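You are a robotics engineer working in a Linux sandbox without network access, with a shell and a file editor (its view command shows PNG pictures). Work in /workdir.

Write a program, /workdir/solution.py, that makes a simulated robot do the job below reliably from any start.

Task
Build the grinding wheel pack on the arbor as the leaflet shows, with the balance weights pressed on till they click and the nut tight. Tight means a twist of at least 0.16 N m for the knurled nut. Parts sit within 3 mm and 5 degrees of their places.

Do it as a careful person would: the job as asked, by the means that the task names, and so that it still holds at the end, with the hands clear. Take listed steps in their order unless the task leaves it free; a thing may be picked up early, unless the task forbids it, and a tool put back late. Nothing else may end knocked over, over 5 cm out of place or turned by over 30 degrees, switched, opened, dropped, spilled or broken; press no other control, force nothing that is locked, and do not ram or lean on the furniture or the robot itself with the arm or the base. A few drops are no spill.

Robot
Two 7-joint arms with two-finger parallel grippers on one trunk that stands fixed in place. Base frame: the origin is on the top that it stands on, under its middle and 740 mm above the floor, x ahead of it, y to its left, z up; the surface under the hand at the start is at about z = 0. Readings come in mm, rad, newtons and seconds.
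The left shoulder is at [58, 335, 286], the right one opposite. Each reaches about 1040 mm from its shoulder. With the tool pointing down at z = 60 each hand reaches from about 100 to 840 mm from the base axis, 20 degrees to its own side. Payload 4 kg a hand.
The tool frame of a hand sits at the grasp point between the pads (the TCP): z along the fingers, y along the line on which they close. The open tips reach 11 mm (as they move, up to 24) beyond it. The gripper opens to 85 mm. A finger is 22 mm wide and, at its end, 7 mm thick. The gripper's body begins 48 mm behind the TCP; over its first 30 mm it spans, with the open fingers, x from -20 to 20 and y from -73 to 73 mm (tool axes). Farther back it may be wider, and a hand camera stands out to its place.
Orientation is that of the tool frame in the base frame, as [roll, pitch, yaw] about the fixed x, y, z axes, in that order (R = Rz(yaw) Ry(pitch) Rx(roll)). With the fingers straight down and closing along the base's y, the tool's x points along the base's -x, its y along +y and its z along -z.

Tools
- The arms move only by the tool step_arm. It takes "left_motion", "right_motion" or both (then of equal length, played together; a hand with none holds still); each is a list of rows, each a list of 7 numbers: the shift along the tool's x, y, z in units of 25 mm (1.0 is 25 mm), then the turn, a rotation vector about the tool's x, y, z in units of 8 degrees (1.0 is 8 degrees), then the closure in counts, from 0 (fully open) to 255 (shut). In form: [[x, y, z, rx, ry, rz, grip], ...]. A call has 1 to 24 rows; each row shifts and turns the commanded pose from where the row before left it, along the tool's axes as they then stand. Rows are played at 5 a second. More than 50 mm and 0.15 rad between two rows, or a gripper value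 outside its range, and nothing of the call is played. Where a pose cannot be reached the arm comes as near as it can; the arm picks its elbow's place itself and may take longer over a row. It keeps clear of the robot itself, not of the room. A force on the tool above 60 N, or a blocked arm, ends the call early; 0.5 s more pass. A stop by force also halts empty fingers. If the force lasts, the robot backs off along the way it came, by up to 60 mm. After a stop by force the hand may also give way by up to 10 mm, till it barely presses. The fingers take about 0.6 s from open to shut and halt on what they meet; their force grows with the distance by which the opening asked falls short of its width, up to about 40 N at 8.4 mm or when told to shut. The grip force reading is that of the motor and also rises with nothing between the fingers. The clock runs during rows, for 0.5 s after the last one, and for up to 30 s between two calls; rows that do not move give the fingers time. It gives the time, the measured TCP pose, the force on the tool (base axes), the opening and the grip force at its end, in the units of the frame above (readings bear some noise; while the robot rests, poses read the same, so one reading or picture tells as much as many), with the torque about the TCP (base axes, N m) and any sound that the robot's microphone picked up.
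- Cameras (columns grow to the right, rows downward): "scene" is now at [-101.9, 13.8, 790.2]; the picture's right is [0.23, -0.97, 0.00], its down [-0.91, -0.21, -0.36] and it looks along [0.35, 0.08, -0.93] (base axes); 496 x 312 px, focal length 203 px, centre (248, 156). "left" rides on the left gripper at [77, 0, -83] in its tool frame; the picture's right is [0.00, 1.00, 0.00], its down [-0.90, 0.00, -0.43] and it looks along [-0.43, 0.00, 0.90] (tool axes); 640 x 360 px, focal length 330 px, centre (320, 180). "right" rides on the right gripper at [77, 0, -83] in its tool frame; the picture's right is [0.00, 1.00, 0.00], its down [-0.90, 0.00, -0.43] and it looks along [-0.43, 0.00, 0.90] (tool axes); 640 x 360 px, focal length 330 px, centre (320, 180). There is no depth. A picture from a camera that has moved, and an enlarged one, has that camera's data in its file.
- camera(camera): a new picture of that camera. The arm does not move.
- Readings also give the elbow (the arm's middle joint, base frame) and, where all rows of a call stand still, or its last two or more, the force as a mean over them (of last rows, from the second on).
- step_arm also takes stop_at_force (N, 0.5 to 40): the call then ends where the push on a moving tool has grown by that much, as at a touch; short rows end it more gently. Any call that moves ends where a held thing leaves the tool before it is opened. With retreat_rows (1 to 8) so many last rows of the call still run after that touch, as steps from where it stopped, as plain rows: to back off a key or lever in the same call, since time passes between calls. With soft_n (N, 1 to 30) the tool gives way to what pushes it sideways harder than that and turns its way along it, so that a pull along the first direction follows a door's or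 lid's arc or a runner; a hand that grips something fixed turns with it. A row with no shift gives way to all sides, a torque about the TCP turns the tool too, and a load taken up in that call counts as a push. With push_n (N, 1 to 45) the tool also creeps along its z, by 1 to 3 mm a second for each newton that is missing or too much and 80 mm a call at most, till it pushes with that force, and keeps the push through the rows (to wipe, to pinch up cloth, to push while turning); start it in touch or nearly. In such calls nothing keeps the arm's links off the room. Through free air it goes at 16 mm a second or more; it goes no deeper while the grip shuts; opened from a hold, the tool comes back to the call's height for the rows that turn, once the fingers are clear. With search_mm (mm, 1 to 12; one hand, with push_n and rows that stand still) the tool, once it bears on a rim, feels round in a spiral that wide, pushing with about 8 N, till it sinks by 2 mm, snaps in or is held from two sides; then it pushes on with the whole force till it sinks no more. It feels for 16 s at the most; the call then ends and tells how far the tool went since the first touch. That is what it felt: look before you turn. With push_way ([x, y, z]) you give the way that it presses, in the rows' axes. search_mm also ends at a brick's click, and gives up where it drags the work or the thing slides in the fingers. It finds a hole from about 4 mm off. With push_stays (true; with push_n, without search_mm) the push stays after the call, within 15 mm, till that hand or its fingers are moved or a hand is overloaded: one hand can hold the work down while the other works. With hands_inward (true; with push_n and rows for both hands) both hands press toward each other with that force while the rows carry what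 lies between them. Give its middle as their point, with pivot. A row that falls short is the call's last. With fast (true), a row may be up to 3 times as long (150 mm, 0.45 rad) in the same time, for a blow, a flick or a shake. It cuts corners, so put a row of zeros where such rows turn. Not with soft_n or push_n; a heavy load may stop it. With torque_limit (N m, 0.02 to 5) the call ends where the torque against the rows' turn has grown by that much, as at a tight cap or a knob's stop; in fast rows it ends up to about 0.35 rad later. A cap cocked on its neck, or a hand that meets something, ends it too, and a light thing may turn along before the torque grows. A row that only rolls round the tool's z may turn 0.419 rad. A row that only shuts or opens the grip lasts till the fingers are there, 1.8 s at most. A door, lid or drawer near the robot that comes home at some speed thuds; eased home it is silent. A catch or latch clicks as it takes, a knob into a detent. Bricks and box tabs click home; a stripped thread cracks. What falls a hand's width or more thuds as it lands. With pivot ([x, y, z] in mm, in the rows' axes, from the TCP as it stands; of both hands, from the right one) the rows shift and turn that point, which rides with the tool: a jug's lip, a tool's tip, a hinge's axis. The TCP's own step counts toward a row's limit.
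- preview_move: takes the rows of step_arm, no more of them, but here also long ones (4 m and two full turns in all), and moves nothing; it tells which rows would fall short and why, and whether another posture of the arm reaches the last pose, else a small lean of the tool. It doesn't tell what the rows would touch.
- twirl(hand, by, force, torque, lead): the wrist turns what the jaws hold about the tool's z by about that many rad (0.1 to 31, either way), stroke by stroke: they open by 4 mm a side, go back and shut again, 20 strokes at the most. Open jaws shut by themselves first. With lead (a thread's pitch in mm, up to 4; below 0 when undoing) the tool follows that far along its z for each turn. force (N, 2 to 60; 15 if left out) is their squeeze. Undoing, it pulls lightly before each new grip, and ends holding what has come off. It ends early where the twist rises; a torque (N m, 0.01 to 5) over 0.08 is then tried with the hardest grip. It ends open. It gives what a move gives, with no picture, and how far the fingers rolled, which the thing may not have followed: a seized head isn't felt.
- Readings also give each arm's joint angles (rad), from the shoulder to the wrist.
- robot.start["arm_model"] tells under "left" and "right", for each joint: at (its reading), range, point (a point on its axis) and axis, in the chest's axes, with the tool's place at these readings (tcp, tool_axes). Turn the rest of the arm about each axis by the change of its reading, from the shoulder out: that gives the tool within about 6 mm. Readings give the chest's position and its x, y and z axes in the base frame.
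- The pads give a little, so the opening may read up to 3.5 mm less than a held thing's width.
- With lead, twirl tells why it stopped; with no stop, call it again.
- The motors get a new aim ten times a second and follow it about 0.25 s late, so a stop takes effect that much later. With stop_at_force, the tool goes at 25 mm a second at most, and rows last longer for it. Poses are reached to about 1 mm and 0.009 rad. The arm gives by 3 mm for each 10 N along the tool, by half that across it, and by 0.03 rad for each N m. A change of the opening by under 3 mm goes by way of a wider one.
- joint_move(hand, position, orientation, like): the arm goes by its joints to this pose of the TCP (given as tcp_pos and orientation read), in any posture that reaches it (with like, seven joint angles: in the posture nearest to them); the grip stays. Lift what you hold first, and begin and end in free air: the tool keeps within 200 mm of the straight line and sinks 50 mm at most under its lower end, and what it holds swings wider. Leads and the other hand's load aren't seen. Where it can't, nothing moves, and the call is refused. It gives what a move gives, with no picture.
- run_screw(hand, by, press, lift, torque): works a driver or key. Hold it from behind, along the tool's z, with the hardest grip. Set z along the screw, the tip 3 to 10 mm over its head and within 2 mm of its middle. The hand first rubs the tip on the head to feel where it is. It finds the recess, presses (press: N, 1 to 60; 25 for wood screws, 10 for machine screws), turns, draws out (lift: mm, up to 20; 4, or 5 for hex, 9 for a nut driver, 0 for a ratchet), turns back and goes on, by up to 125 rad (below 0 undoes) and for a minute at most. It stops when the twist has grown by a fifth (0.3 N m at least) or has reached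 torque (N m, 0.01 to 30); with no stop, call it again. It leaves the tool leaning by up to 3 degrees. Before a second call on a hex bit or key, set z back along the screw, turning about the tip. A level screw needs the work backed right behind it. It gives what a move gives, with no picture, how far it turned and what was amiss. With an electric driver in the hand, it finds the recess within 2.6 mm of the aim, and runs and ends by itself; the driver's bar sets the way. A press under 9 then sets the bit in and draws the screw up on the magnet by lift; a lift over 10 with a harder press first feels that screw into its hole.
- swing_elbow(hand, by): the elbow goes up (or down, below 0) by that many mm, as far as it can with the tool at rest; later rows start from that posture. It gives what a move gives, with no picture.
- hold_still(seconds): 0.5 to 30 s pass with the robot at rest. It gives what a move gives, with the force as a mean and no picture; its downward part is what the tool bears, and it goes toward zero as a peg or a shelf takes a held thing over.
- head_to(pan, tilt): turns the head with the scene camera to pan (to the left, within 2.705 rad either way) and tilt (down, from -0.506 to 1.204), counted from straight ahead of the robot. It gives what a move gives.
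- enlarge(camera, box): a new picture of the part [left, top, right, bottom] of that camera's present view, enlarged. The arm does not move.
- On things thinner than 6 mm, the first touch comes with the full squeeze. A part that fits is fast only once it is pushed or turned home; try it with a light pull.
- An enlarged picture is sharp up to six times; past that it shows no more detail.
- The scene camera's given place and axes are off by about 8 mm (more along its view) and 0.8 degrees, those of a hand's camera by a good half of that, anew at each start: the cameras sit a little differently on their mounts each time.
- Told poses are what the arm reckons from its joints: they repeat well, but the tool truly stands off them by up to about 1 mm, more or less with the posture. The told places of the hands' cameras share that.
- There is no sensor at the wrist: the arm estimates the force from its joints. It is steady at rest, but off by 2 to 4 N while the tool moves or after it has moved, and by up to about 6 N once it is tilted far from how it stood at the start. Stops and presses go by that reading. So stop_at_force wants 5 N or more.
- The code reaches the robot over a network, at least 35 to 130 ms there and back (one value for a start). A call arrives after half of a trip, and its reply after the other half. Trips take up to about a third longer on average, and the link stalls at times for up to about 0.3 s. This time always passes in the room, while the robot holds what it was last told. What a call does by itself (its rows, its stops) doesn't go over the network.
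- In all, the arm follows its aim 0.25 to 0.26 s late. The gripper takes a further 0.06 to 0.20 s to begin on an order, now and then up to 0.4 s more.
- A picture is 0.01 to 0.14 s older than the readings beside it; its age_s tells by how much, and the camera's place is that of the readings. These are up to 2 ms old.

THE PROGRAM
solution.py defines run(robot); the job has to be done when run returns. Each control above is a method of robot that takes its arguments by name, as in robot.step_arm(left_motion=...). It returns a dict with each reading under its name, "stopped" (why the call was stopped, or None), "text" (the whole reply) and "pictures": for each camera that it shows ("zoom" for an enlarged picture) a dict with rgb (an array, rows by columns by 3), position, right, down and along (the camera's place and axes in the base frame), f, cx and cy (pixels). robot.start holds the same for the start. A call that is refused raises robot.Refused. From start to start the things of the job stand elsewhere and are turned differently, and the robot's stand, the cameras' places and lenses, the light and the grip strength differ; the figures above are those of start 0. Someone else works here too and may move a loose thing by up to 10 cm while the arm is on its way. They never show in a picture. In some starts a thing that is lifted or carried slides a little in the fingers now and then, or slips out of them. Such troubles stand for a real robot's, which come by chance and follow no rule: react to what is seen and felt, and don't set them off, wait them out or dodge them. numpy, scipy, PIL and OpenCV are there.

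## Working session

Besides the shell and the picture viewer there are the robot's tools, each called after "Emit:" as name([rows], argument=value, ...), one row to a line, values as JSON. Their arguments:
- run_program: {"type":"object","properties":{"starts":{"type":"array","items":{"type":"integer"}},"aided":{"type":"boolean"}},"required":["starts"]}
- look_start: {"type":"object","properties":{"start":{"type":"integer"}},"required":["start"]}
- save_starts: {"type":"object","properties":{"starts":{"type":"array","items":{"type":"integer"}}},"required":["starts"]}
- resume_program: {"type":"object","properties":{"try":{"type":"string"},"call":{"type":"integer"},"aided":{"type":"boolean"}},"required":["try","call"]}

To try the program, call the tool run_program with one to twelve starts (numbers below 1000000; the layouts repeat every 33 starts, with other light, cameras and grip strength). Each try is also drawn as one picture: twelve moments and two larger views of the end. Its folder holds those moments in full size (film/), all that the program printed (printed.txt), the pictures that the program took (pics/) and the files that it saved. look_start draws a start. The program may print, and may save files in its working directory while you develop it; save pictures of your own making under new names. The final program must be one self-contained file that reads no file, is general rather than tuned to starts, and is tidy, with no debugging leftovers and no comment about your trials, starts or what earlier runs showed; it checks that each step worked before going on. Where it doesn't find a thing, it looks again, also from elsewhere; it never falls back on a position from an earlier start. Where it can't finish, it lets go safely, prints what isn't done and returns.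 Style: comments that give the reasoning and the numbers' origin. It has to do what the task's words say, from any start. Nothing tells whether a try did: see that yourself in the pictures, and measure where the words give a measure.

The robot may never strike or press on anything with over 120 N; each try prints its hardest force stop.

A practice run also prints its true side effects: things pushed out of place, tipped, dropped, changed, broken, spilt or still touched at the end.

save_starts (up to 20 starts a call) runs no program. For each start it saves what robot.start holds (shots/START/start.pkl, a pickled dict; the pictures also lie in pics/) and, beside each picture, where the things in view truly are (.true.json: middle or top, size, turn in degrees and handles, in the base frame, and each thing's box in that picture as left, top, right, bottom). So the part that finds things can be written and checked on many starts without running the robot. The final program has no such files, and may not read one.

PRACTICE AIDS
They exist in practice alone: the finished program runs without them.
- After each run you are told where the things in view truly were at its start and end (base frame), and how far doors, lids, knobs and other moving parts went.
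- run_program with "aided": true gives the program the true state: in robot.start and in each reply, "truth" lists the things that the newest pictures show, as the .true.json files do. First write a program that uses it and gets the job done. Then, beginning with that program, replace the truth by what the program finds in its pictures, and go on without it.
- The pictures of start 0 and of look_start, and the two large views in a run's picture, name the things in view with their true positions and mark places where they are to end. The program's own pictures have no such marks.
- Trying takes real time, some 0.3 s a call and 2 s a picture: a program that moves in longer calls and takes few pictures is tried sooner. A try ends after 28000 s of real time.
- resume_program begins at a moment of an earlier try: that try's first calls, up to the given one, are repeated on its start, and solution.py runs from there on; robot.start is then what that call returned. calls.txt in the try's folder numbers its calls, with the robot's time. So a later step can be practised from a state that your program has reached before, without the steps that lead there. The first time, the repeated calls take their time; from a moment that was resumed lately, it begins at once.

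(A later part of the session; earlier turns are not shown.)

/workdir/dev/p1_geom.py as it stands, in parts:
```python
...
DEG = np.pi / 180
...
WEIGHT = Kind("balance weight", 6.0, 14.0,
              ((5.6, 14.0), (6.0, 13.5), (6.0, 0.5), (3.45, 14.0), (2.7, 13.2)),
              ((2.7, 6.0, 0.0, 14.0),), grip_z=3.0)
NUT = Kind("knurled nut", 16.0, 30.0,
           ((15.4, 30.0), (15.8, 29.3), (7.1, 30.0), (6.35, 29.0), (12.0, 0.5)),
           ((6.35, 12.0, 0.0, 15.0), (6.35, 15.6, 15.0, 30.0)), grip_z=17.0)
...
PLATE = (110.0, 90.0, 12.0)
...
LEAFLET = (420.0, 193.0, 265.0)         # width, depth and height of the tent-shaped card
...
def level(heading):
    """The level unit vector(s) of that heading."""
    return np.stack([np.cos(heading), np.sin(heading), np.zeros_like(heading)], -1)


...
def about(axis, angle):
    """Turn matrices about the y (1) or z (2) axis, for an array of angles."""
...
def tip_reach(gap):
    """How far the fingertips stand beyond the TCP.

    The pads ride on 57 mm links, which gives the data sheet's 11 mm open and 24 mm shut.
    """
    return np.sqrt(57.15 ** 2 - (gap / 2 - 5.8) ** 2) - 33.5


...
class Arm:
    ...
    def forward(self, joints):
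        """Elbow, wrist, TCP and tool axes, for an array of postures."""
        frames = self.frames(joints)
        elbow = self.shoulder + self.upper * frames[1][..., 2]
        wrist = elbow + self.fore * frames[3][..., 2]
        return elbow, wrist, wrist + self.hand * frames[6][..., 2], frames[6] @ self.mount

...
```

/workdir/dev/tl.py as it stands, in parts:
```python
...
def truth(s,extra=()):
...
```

```bash
cd /workdir; cat dev/t8.py; cat dev/t13.py; cat dev/e5.py; cat dev/mont.py; cat dev/vis0.py
```

```text
from vis0 import *
np.set_printoptions(precision=2,suppress=True,linewidth=150)
def outline(gap,T,a=10.8,rho=6.,th=7.5):
    P=[];N=[]
    for s in (-1,1):
        y=s*gap/2
        for x in np.linspace(-a+rho,a-rho,10): P.append((x,y,T)); N.append((1,0,0))
        for z in np.linspace(T-rho-1,T-28,20): P.append((-a,y,z)); N.append((0,0,1))
        for t in np.linspace(.2,1.4,5): P.append((-a+rho-rho*np.sin(t),y,T-rho+rho*np.cos(t))); N.append((np.cos(t),0,np.sin(t)))
        t=np.radians(55)
        for d in np.linspace(1,th-1,10): P.append((a-rho+rho*np.sin(t),y+s*d,T-rho+rho*np.cos(t))); N.append((0,1,0))
        for z in np.linspace(T-rho-1,T-11,5): P.append((a,y+s*th,z)); N.append((0,0,1))
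    return np.array(P),np.array(N,float)
def find(pic,P,T,w):
    uv=proj(pic,P); t=proj(pic,P+.01*T)-uv; t/=np.linalg.norm(t,axis=1)[:,None]; n=np.stack([t[:,1],-t[:,0]],1)
    s=np.arange(-w,w+.01,.25); pr=sample(pic['rgb'].astype(np.float32),uv[:,None]+s[None,:,None]*n[:,None])
    g=np.linalg.norm(gaussian_filter1d(pr,4,axis=1,order=1),axis=2); k=g.argmax(1)
    e=uv+n*s[k][:,None]; H,W=pic['rgb'].shape[:2]
    ok=(k>0)&(k<len(s)-1)&(e[:,1]<H-3)&(g.max(1)>1)
    return e,n,ok
def fit(pic,gap,T,x0=np.zeros(6),par=()):
    x=x0.copy(); P,Tn=outline(gap,T,*par); k=pic['f']/330
    for w in (16,8,4,2):
        e,n,ok=find(corrected(pic,x),P,Tn,w*k)
        f=lambda x:np.r_[((proj(corrected(pic,x),P)-e)*n).sum(1)[ok]/.3,x[:3]/2.5,x[3:]/.0045]
        r=least_squares(f,x,loss='cauchy',f_scale=w/2,x_scale=[1,1,1,.01,.01,.01]); x=r.x
    return x,r.fun[:-6]*.3,(e,n,ok)
if __name__=='__main__':
  X=[];O=[]
  for s in range(33):
    st=pickle.load(open(f'../shots/{s}/start.pkl','rb'))
    for h in ('left','right'):
        p=intool(st['pictures'][h]); x,res,o=fit(p,st[h+'_finger_gap'],11)
        good=(abs(res)<.5).sum()
        if s<3: print(s,h,x[:3],np.degrees(x[3:]),good,np.median(abs(res)).round(2))
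        if good>50: X.append(x); O.append((p,st[h+'_finger_gap'],o))
  X=np.array(X); print(len(X),X.mean(0)[:3],X.std(0)[:3],np.degrees(X.mean(0)[3:]),np.degrees(X.std(0)[3:]))
  def f(y):
    out=[]
    for i,(p,g,(e,n,ok)) in enumerate(O[:30]):
        x=y[5+6*i:11+6*i]; P,_=outline(g+y[4],*y[:4])
        out.append(np.r_[((proj(corrected(p,x),P)-e)*n).sum(1)[ok]/.3,x[:3]/2.5,x[3:]/.0045])
    return np.concatenate(out+[[y[4]/.1]])
  r=least_squares(f,np.r_[11,10.8,6,7.5,0,X[:30].ravel()],loss='soft_l1',x_scale='jac',max_nfev=20); print(r.x[:5],np.median(abs(r.fun))*.3)
  Y=r.x[5:].reshape(-1,6); print(Y.mean(0)[:3],Y.std(0)[:3],np.degrees(Y.mean(0)[3:]),np.degrees(Y.std(0)[3:]))
  par=r.x[1:4]; T=r.x[0]
  for n in ('f1','f5','f9','fin0'):
    p=L('006_start0',n); x,res,o=fit(intool(p),85.2,T,par=par); print(n,x[:3],np.degrees(x[3:]),np.median(abs(res)))
  for g in (80,125,160,220):
    p=L('006_start0',f'fin{g}'); gap=p['state']['right_finger_gap']; p=corrected(intool(p),x)
    y=np.array([gap,{80:18.5,125:21,160:22.5,220:24}[g]])
    for w in (10,4):
        e,n,ok=find(p,*outline(*y,*par),w); rr=least_squares(lambda y:((proj(p,outline(*y,*par)[0])-e)*n).sum(1)[ok],y,loss='cauchy'); y=rr.x
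    print(gap,y,np.median(abs(rr.fun)))
from tl import *
import collections,time
F=collections.defaultdict(list)
for s,d,(th,leaf) in surveys():
  for cam in ('scene','left','right'):
    pl=Plan([View.of(t) for t in d[cam]['tiles']],(540,-30),(540,640),10.,1.)
    for grp,radii,z in (((GREEN,PINK,CREAM,BLUE),(28.7,8.8),12),((BACK,),(21.7,8.8),9),((SPACER,),(17.7,8.8),9),((NUT,),(16.,6.8),30),((WEIGHT,),(5.8,3.),14)):
        S=pl.circles(radii); R=radii[0]
        for sc,p in pl.peaks(S,.3,R):
            q=pl.view.slide(p,z); near=min(th,key=lambda t:np.linalg.norm((t.at-q)[:2])); dd=np.linalg.norm((near.at-q)[:2])
            face=np.median(pl.ring(p,*((22,26) if R>28 else (radii[1]+.25*(R-radii[1]),R-.25*(R-radii[1])))),axis=(0,1))
            sur=np.median(pl.ring(p,R+12,R+20),axis=(0,1)); bore=np.median(pl.ring(p,0,radii[1]*.5),axis=(0,1))
            a=face-sur
            key=(R,near.kind.name if dd<28 else 'none')
            F[key].append([sc,a.mean(),a[1]-a[0],a[2]-a[0],(bore-sur).mean(),dd])
for k in sorted(F):
    X=np.array(F[k]); print(k,len(X)); 
    if len(X)>2: print('      min',X.min(0),'med',np.median(X,0),'max',X.max(0))
import pickle
def proj(pic,P):
    d=np.asarray(P,float)-pic['position']; z=d@pic['along']
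    return np.stack([pic['cx']+pic['f']*(d@pic['right'])/z,pic['cy']+pic['f']*(d@pic['down'])/z],-1)
def run(robot):
    S=robot.start
    robot.step_arm(left_motion=[[0,0,-1.5,0,0,0,0]]*2,right_motion=[[0,0,-1.5,0,0,0,0]]*2)
    for h in SIDES:
        a=Arm(S['arm_model'][h],S['chest position'])
        q=np.array([0,0.05,0,0.95,0,1.85,0.])*a.sign
        e,w,p,R=a.forward(q)
        r=robot.joint_move(hand=h,position=p.tolist(),orientation=Rotation.from_matrix(R).as_euler('xyz').tolist(),like=q.tolist())
        #print(h,r['time_s'],p.round(),r[h+'_tcp_pos'],q.round(2),r[h+'_joint angles'],r['stopped'])
    r=robot.head_to(pan=0,tilt=1.02)
    out={'truth':[]}
    for cam,F in (('scene',1000),('left',700),('right',700)):
        r=robot.camera(camera=cam); wide=r['pictures'][cam]; truth=out['truth']
        H,W=wide['rgb'].shape[:2]; k=min(6,F/wide['f']); w,h=W/k,H/k
        G=np.array([(x,y,0) for x in np.arange(10,1080,20) for y in np.arange(-660,600,20) if (x<560 or abs(y)<350) and (cam=='scene' or (x<600 and (y>-100 if cam=='left' else y<100)))]); uv=proj(wide,G)
        uv=uv[(uv[:,0]>0)&(uv[:,0]<W)&(uv[:,1]>0)&(uv[:,1]<H)]
        tiles=[]
        v0,v1=uv[:,1].min(),min(H,uv[:,1].max()); n=int(np.ceil((v1-v0)/(h-3)))
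        for t in np.linspace(v0,v1-h,n):
            u=uv[(uv[:,1]>=t)&(uv[:,1]<=t+h),0]; u0,u1=max(0,u.min()),min(W,u.max()); m=int(np.ceil((u1-u0)/(w-3)))
            for l in np.linspace(u0,u1-w,m):
                r=robot.enlarge(camera=cam,box=[float(l),float(t),float(l+w),float(t+h)]); tiles.append(r['pictures']['zoom']); truth+=[x for x in r.get('truth',[]) if not any(x['centre']==y['centre'] for y in truth)]
        out[cam]=dict(wide=wide,tiles=tiles,state={k:v for k,v in robot.head_to(pan=0,tilt=1.02).items() if k not in('pictures','truth')})
    pickle.dump(out,open('survey.pkl','wb'))
import sys
from PIL import Image
out,cols,scale=sys.argv[1],int(sys.argv[2]),float(sys.argv[3]); fs=sys.argv[4:]
ims=[Image.open(f).convert('RGB') for f in fs]
w=int(max(i.width for i in ims)*scale); h=int(max(i.height for i in ims)*scale)
im=Image.new('RGB',(w*cols,h*((len(ims)+cols-1)//cols)))
for n,i in enumerate(ims): im.paste(i.resize((int(i.width*scale),int(i.height*scale)),Image.LANCZOS),((n%cols)*w,(n//cols)*h))
im.save('/workdir/pics/'+out+'.png')
from lib0 import *
from scipy.optimize import least_squares
from scipy.ndimage import map_coordinates, gaussian_filter1d
def L(d,n): return pickle.load(open(f'/workdir/runs/{d}/{n}.pkl','rb'))
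def sample(img,uv):
    uv=(uv-0.5).astype(np.float32); sh=uv.shape[:-1]
    uv=uv.reshape(-1,sh[-1],2)
    return cv2.remap(img,uv[...,0],uv[...,1],cv2.INTER_CUBIC,borderMode=cv2.BORDER_REPLICATE).reshape(*sh,-1)
def ortho(pic,c,z,half,res):
    g=np.arange(-half,half+res/2,res); X,Y=np.meshgrid(c[0]+g,c[1]+g)
    return sample(pic['rgb'].astype(np.float32),proj(pic,np.stack([X,Y,X*0+z],-1))),g
def circ(c,r,n=120):
    a=np.linspace(0,2*np.pi,n,endpoint=False); return np.array(c)+r*np.stack([np.cos(a),np.sin(a),a*0],-1)
def edges(pic,P,w):
    uv=proj(pic,P); t=np.roll(uv,-1,0)-np.roll(uv,1,0); t/=np.linalg.norm(t,axis=1)[:,None]; n=np.stack([t[:,1],-t[:,0]],1)
    s=np.arange(-w,w+.01,.25); pr=sample(pic['rgb'].astype(np.float32),uv[:,None]+s[None,:,None]*n[:,None])
    g=np.linalg.norm(gaussian_filter1d(pr,4,axis=1,order=1),axis=2); k=g.argmax(1)
    e=uv+n*s[k][:,None]; H,W=pic['rgb'].shape[:2]
    ok=(k>0)&(k<len(s)-1)&(e[:,0]>3)&(e[:,0]<W-3)&(e[:,1]>3)&(e[:,1]<H-3)&(g.max(1)>1)
    return e[ok]
def corrected(pic,x):
    A=np.stack([pic['right'],pic['down'],pic['along']],1); 
    u,_,v=np.linalg.svd(A); A=u@v
    B=A@Rot.from_rotvec(x[3:6]).as_matrix()
    return {**pic,'position':pic['position']+A@x[:3],'right':B[:,0],'down':B[:,1],'along':B[:,2]}
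def coarse(pic,c,z,radii,half,res=0.4):
    im,g=ortho(pic,c,z,half+max(radii)+2,res); im=cv2.GaussianBlur(im,(0,0),1.2)
    gx=cv2.Sobel(im,-1,1,0)/8; gy=cv2.Sobel(im,-1,0,1)/8
    a=(gx*gx-gy*gy).sum(2); b=2*(gx*gy).sum(2); m=(gx*gx+gy*gy).sum(2)+9
    n=int(max(radii)/res)+2; X,Y=np.meshgrid(*[np.arange(-n,n+1)*res]*2); r=np.hypot(X,Y); th=np.arctan2(Y,X)
    K=sum((k:=np.exp(-.5*((r-R)/res)**2))/k.sum() for R in radii)/len(radii)
    S=cv2.filter2D(a/m,-1,K*np.cos(2*th))+cv2.filter2D(b/m,-1,K*np.sin(2*th))
    i,j=np.unravel_index(S.argmax(),S.shape); return np.array([c[0]+g[j],c[1]+g[i],z]),S.max()
NOM=np.stack([CR,CD,CA],1); NOMP=np.array([77,0,-84.])
def fromtcp(q,h,st=None):
    st=st or q['state']; R=rpy(st[h+'_orientation']); A=R@NOM
    return {**q,'position':np.array(st[h+'_tcp_pos'])+R@NOMP,'right':A[:,0],'down':A[:,1],'along':A[:,2]}
def intool(q): return {**q,'position':NOMP,'right':CR,'down':CD,'along':CA}
```

View /workdir/start0/pics/000_scene.png

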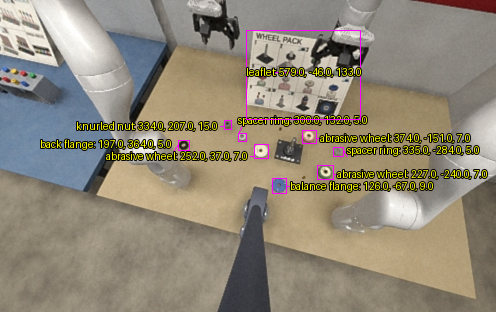

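```bash
cd /workdir; cat dev/arbors.json; ls runs; ls pics | head -50; python3 - <<'E'
import sys; sys.path.insert(0,'dev')
from tl import *
for s in (0,1,2,3):
    th,leaf=truth(s); print(s,leaf,[(t.kind.name,t.at[:2].tolist()) for t in th])
E
```

```text
{"0": [252.0, -78.0, 90], "1": [600.0, 26.0, 0], "2": [488.0, -14.0, 0], "3": [488.0, -22.0, 0], "4": [276.0, -90.0, 90], "5": [272.0, -274.0, 90], "6": [484.0, -6.0, 0], "7": [576.0, -2.0, 0], "8": [472.0, -38.0, 0], "9": [268.0, -126.0, 90], "10": [776.0, -150.0, 0], "11": [460.0, -26.0, 0], "12": [592.0, -26.0, 0], "13": [456.0, -38.0, 0], "14": [220.0, -182.0, 90], "15": [588.0, -22.0, 0], "16": [744.0, -74.0, 90], "17": [468.0, -18.0, 0], "18": [796.0, 58.0, 0], "19": [288.0, -90.0, 90], "20": [292.0, -178.0, 90], "21": [524.0, 42.0, 0], "22": [284.0, -70.0, 90], "23": [588.0, -14.0, 0], "24": [588.0, -10.0, 0], "25": [240.0, -182.0, 90], "26": [468.0, -18.0, 0], "27": [472.0, -14.0, 0], "28": [564.0, 2.0, 0], "29": [472.0, -26.0, 0], "30": [572.0, -22.0, 0], "31": [472.0, -14.0, 0], "32": [532.0, -302.0, 0]}003_start0
004_start0
005_start0
006_start0
007_start6
008_start1
008_start5
009_start1
009_start10
009_start13
009_start14
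009_start15
009_start20
009_start25
009_start4
009_start5
009_start8
leaf0.png
leaf1.png
leafs.png
m.png
m_scene_0.png
m_scene_12.png
m_scene_24.png
0 (579.0, -46.0, np.float64(0.05235987755982989)) [('back flange', [197.0, 364.0]), ('green wheel', [227.0, -240.0]), ('spacer ring', [300.0, 132.0]), ('pink wheel', [374.0, -151.0]), ('spacer ring', [335.0, -284.0]), ('cream wheel', [252.0, 37.0]), ('balance flange', [126.0, -67.0]), ('balance weight', [379.0, -24.0]), ('knurled nut', [334.0, 207.0])]
1 (651.0, -280.0, np.float64(-1.5184364492350666)) [('back flange', [738.0, 24.0]), ('green wheel', [512.0, -49.0]), ('spacer ring', [542.0, 107.0]), ('pink wheel', [836.0, -62.0]), ('spacer ring', [409.0, -100.0]), ('cream wheel', [726.0, -70.0]), ('balance flange', [334.0, -154.0]), ('balance weight', [485.0, 41.0]), ('balance weight', [346.0, -77.0]), ('balance weight', [510.0, -124.0]), ('knurled nut', [731.0, 113.0])]
2 (485.0, 280.0, np.float64(1.5184364492350666)) [('back flange', [360.0, -63.0]), ('green wheel', [464.0, -198.0]), ('spacer ring', [326.0, 9.0]), ('pink wheel', [200.0, -191.0]), ('spacer ring', [475.0, 109.0]), ('cream wheel', [244.0, -60.0]), ('balance flange', [801.0, -123.0]), ('balance weight', [399.0, 101.0]), ('balance weight', [577.0, 35.0]), ('balance weight', [669.0, 131.0]), ('knurled nut', [292.0, -200.0])]
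3 (536.0, 262.0, np.float64(1.5009831567151235)) [('back flange', [604.0, -166.0]), ('green wheel', [570.0, 92.0]), ('spacer ring', [433.0, -202.0]), ('pink wheel', [111.0, 35.0]), ('spacer ring', [613.0, -248.0]), ('cream wheel', [373.0, 86.0]), ('balance flange', [681.0, 6.0]), ('balance weight', [370.0, -62.0]), ('balance weight', [309.0, -128.0]), ('balance weight', [635.0, 102.0]), ('knurled nut', [265.0, -17.0])]
```

```bash
cd /workdir; cat > dev/p2_room.py <<'E'


# ---------------------------------------------------------------------------------------
# Clearance: the robot keeps clear of itself but not of the room, so the room is modelled
# ---------------------------------------------------------------------------------------

# Gripper and wrist as balls (x, y, z, radius; tool frame), sized from the data sheet and
# from what one hand's camera shows of the other hand.
HAND_BALLS = np.array(
    [(x, y, -61, 13) for x in (-8, 8) for y in (-20, 0, 20)]                    # palm
    + [(0, y, -82, 21) for y in (-54, -35, 35, 54)]                             # knuckles
    + [(0, 0, -105, 42), (-42, 0, -104, 30), (55, 0, -115, 24), (82, 0, -103, 29)]  # body, camera
    + [(52, y, -146, 38) for y in (-22, 22)]
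    + [(0, 0, z, 54) for z in (-150, -195, -240, -280)], float)
LINK_RADIUS = 70.0      # the links are 45 to 50 mm; the rest covers the elbow's own wandering


def finger_balls(gap):
    tip, half = tip_reach(gap), gap / 2
    one = ([(x, half + 3.6, tip - z, 4.5) for x in (-7, 0, 7) for z in (4, 11)]
           + [(x, half + 8, tip - z, 9) for x in (-4, 4) for z in (20, 32)]
           + [(0, half + 16, tip - 48, 16), (0, half / 2 + 36, -55, 18)]
           + [(x, half / 2 + 9, -48, 9) for x in (-11, 11)])
    return np.array(one + [(x, -y, z, r) for x, y, z, r in one], float)


def rod_distance(points, a, b):
    along = b - a
    share = ((points - a) * along).sum(-1, keepdims=True) / (along * along).sum(-1, keepdims=True)
    return np.linalg.norm(points - a - np.clip(share, 0, 1) * along, axis=-1)


class Room:
    """All that one arm must not touch.

    Things that end below floor are left out, as is the thing to be grasped: fingertips
    are meant to come within a millimetre or two of those.
    """

    def __init__(self, world, hand, idle_joints, floor=0.0, but=None):
        self.world, self.arm = world, hand.arm
        # Upright cylinders (x, y, radius, top): trunk, arm bases, arbor, pack and loose parts.
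        posts = [(0, 0, 85, 135)] + [(*h.arm.shoulder[:2], 62, 340) for h in (hand, hand.other)]
        doubt = 0 if world.arbor_sure else 30
        for kind, offset in world.pack():
            x, y, z = world.arbor + offset
            posts += [(x, y, outer + doubt, z + top) for _, outer, _, top in kind.solids]
        posts += [(*t.at[:2], t.reach + (2 if t.sure else 8), t.top)
                  for t in world.loose if t is not but]
        self.posts = np.array([p for p in posts if p[3] > floor + 1], float)
        self.floor = floor
        elbow, wrist, tcp, _ = hand.other.arm.forward(idle_joints)
        self.rods = [(np.array([0, 0, 140.0]), np.array([-100, 0, 790.0]), 55),    # the neck
                     (hand.other.arm.shoulder, elbow, 55), (elbow, wrist, 55), (wrist, tcp, 100)]

    def distance(self, points):
        """Distance from points (..., 3) to the nearest obstacle but the table."""
        x, y, heading = self.world.leaflet
        offset, z = points - (x, y, 0), points[..., 2]
        behind, beside = offset @ level(heading), offset @ level(heading + np.pi / 2)
        width, depth, height = LEAFLET
        face = -(behind + depth / 2) * np.cos(30 * DEG) + z * np.sin(30 * DEG)
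        sides = np.maximum([face, abs(beside) - width / 2, z - height], 0)
        # 12 mm are for the doubt about its place; a wall stands 170 mm or more behind it.
        nearest = np.minimum(np.hypot(sides[1], np.maximum(sides[0], sides[2])) - 12, 150 - behind)
        for a, b, radius in self.rods:
            nearest = np.minimum(nearest, rod_distance(points, a, b) - radius)
        low = z < 450
        spots, posts = points[low], np.full(low.sum(), np.inf)
        for x, y, radius, top in self.posts:
            out, over = np.hypot(spots[:, 0] - x, spots[:, 1] - y) - radius, spots[:, 2] - top
            posts = np.minimum(posts, np.hypot(np.maximum(out, 0), np.maximum(over, 0)))
        if self.floor < PLATE[2]:
            spots = abs((spots - self.world.arbor) @ about(2, self.world.front + np.pi / 2))
            outside = np.maximum(spots - (PLATE[0] / 2, PLATE[1] / 2, PLATE[2] + 2), 0)
            posts = np.minimum(posts, np.linalg.norm(outside, axis=-1))
        nearest[low] = np.minimum(nearest[low], posts)
        return nearest

    def hand_clearance(self, tcp, axes, extra):
        """Clearance of the hand with extra balls (fingers, load), for arrays of poses."""
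        balls = np.vstack([HAND_BALLS, extra])
        points = tcp[..., None, :] + balls[:, :3] @ np.swapaxes(axes, -1, -2)
        table = (points[..., 2] - balls[:, 3])[..., :len(HAND_BALLS)]
        return np.minimum((self.distance(points) - balls[:, 3]).min(-1), table.min(-1))

    def arm_clearance(self, joints):
        """Clearance of upper arm and forearm, and of the hand from its own upper arm."""
        elbow, wrist, tcp, axes = self.arm.forward(joints)
        shoulder = self.arm.shoulder
        points = np.stack([shoulder + (elbow - shoulder) * s for s in (0.5, 0.75, 1.0)]
                          + [elbow + (wrist - elbow) * s for s in (0.25, 0.5, 0.75, 1.0)], -2)
        links = np.minimum(self.distance(points), points[..., 2] - 60).min(-1) - LINK_RADIUS
        hand = tcp[..., None, :] + HAND_BALLS[:, :3] @ np.swapaxes(axes, -1, -2)
        own = rod_distance(hand, shoulder, elbow[..., None, :]) - HAND_BALLS[:, 3] - 60
        return np.minimum(links, own.min(-1))

    def clearance(self, joints, extra):
        _, _, tcp, axes = self.arm.forward(joints)
        return np.minimum(self.hand_clearance(tcp, axes, extra), self.arm_clearance(joints))
E
python3 - <<'E'
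import sys; sys.path.insert(0,'dev')
from tl import *
import json
A=json.load(open('dev/arbors.json'))
m=[]
for s in range(33):
    th,leaf=truth(s)
    d=min((np.linalg.norm(a.at-b.at)-a.kind.radius-b.kind.radius,a.kind.name,b.kind.name) for a in th for b in th if a is not b)
    m.append(round(d[0]))
    print(s,len(th),round(d[0]),[ (t.kind.name[-6:],t.at[:2].astype(int).tolist()) for t in th if t.kind in (WEIGHT,NUT) and t.at[0]>680],end=' | ')
st=pickle.load(open('shots/0/start.pkl','rb')); print(st.keys()); print(st['arm_model']['left']['range'])
E
```

```text
0 9 48 [] | 1 11 40 [('ed nut', [731, 113])] | 2 11 40 [] | 3 11 31 [] | 4 10 31 [] | 5 8 59 [] | 6 11 35 [('weight', [721, 94])] | 7 11 42 [('weight', [773, -5]), ('weight', [770, -222])] | 8 11 41 [] | 9 8 42 [] | 10 11 53 [] | 11 11 28 [] | 12 11 56 [('weight', [708, 37])] | 13 11 40 [('weight', [741, 139]), ('weight', [780, -89])] | 14 9 45 [] | 15 11 68 [('weight', [730, -92])] | 16 11 34 [] | 17 11 28 [('weight', [743, 53])] | 18 11 32 [('weight', [842, 41])] | 19 9 56 [] | 20 10 38 [] | 21 10 47 [('ed nut', [873, 137])] | 22 9 46 [] | 23 11 25 [('weight', [899, 29])] | 24 11 41 [('weight', [863, 32]), ('weight', [718, 76])] | 25 8 43 [] | 26 11 41 [('weight', [725, -48])] | 27 11 47 [] | 28 11 26 [('weight', [734, -32])] | 29 11 46 [] | 30 11 58 [] | 31 11 39 [('weight', [749, -98])] | 32 9 34 [] | dict_keys(['stopped', 'text', 'time_s', 'left_tcp_pos', 'left_orientation', 'left_contact_force', 'left_wrist_torque', 'left_finger_gap', 'left_grasp_force', 'left_joint angles', 'left_elbow', 'right_tcp_pos', 'right_orientation', 'right_contact_force', 'right_wrist_torque', 'right_finger_gap', 'right_grasp_force', 'right_joint angles', 'right_elbow', 'chest position', 'chest axes', 'head pan, tilt', 'pictures',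 'arm_model'])
[[-3.05433, 3.05433], [-2.19911, 2.19911], [-3.05433, 3.05433], [0.03491, 2.53073], [-3.05433, 3.05433], [-2.04204, 2.04204], [-3.05433, 3.05433]]
```

```bash
cd /workdir; ls runs/004_start0 runs/005_start0 runs/006_start0 runs/007_start6| tr '\n' ' '; head -c 1500 runs/006_start0/calls.txt
```

```text
runs/004_start0: L00.pkl L00.png L01.pkl L01.png L02.pkl L02.png L03.pkl L03.png L10.pkl L10.png L11.pkl L11.png L12.pkl L12.png L13.pkl L13.png L20.pkl L20.png L21.pkl L21.png L22.pkl L22.png L23.pkl L23.png calls.txt film film.png leaf.pkl leaf.png leaf2.pkl leaf2.png pics printed.txt solution.py  runs/005_start0: a.pkl a.png a_arb.pkl a_arb.png a_cream.pkl a_cream.png a_green.pkl a_green.png a_pink.pkl a_pink.png a_w.pkl a_w.png b.pkl b.png b_blue.pkl b_blue.png c.pkl c.png c_nut.pkl c_nut.png c_sp.pkl c_sp.png calls.txt d.pkl d.png d_bf.pkl d_bf.png e.pkl e.png e_arb.pkl e_arb.png e_top.pkl e_top.png film film.png pics printed.txt solution.py  runs/006_start0: calls.txt f1.pkl f1.png f5.pkl f5.png f9.pkl f9.png film film.png fin0.pkl fin0.png fin125.pkl fin125.png fin160.pkl fin160.png fin220.pkl fin220.png fin80.pkl fin80.png g0.pkl g0.png g1.pkl g1.png g10.pkl g10.png g11.pkl g11.png g2.pkl g2.png g3.pkl g3.png g4.pkl g4.png g5.pkl g5.png g6.pkl g6.png g7.pkl g7.png g8.pkl g8.png g9.pkl g9.png p1.pkl p1.png p2.pkl p2.png p5.pkl p5.png p6.pkl p6.png p9.pkl p9.png pics post.pkl post.png post2.pkl post2.png printed.txt side0.pkl side0.png side1.pkl side1.png side2.pkl side2.png side3.pkl side3.png solution.py  runs/007_start6: calls.txt film film.png pics printed.txt solution.py 1 1.5 s step_arm
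2 3.7 s step_arm
3 4.7 s step_arm
4 4.8 s enlarge
5 6.6 s step_arm
6 7.4 s step_arm
7 7.4 s enlarge
8 7.6 s camera
9 7.8 s enlarge
10 8.7 s step_arm
11 11.8 s step_arm
12 12.6 s step_arm
13 13.3 s step_arm
14 13.4 s enlarge
15 13.6 s enlarge
16 15.1 s step_arm
17 15.9 s step_arm
18 15.9 s enlarge
19 17.7 s step_arm
20 20.8 s step_arm
21 22.1 s step_arm
22 23.4 s step_arm
23 23.4 s enlarge
24 24.8 s step_arm
25 25.5 s step_arm
26 25.5 s enlarge
27 25.8 s camera
28 26.0 s enlarge
29 26.9 s step_arm
30 30.0 s step_arm
31 30.8 s step_arm
32 31.5 s step_arm
33 31.6 s enlarge
34 31.8 s enlarge
35 33.2 s step_arm
36 34.0 s step_arm
37 34.0 s enlarge
38 36.1 s step_arm
39 36.8 s step_arm
40 36.9 s enlarge
41 38.8 s step_arm
42 41.2 s step_arm
43 41.9 s step_arm
44 42.6 s step_arm
45 42.7 s enlarge
46 42.9 s camera
47 43.1 s enlarge
48 44.0 s step_arm
49 44.8 s step_arm
50 44.8 s enlarge
51 45.7 s step_arm
52 46.5 s step_arm
53 47.2 s step_arm
54 48.0 s step_arm
55 48.0 s enlarge
56 49.0 s step_arm
57 51.5 s step_arm
58 52.5 s step_arm
59 52.5 s enlarge
60 54.0 s step_arm
61 54.1 s enlarge
62 55.6 s step_arm
63 55.6 s enlarge
64 57.0 s step_arm
65 57.0 s enlarge
66 58.5 s step_arm
67 58.6 s enlarge
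68 60.3 s step_arm
69 62.6 s step_arm
70 72.7 s joint_move
71 72.8 s enlarge
72 75.2 s step_arm
73 75.2 s enlarge
74 77.2 s step_arm
75 80.3 s step_arm
76 80.3 s enlarge
77 83.7 s step_arm
78 86.8 s step_arm
79 86.9 s enlarge
80 88.9 s step_arm
81 88.9 s camera
82 90.4 s st
```

```bash
cd /workdir; python3 dev/mont.py m 2 1 runs/005_start0/e_top.png runs/005_start0/e_arb.png runs/005_start0/b_blue.png runs/005_start0/c_nut.png runs/005_start0/a_w.png runs/006_start0/fin0.png; python3 -c "
import pickle;d=pickle.load(open('runs/009_start1/survey.pkl','rb'));print(d['left']['state']['text']); print(d['left']['wide'].keys())"
```

```text
time_s: 23.8
left_tcp_pos: [434.4, 330.1, 579.5]
left_orientation: [-3.137, -0.288, -0.004]
left_contact_force: [1.4, -0.1, -0.7]
left_wrist_torque: [-0.13, 0.37, 0.04]
left_finger_gap: 85.2
left_grasp_force: 0.0
left_joint angles: [-0.089, 0.056, -0.101, 0.944, 0.014, 1.855, -0.002]
left_elbow: [82.0, 336.9, 706.0]
right_tcp_pos: [434.6, -329.7, 579.3]
right_orientation: [-3.142, -0.292, 0.0]
right_contact_force: [1.6, 0.0, -0.5]
right_wrist_torque: [0.06, 0.23, 0.23]
right_finger_gap: 85.2
right_grasp_force: 0.1
right_joint angles: [-0.096, 0.052, -0.103, 0.948, 0.007, 1.848, -0.003]
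right_elbow: [81.0, -337.2, 706.0]
chest position: [-0.1, 0.0, 285.7]
chest axes: [[1.0, 0.0, 0.0], [0.0, 1.0, 0.0], [0.0, 0.0, 1.0]]
head pan, tilt: [-0.002, 1.018]
dict_keys(['position', 'right', 'down', 'along', 'f', 'cx', 'cy', 'age_s', 'rgb'])
```

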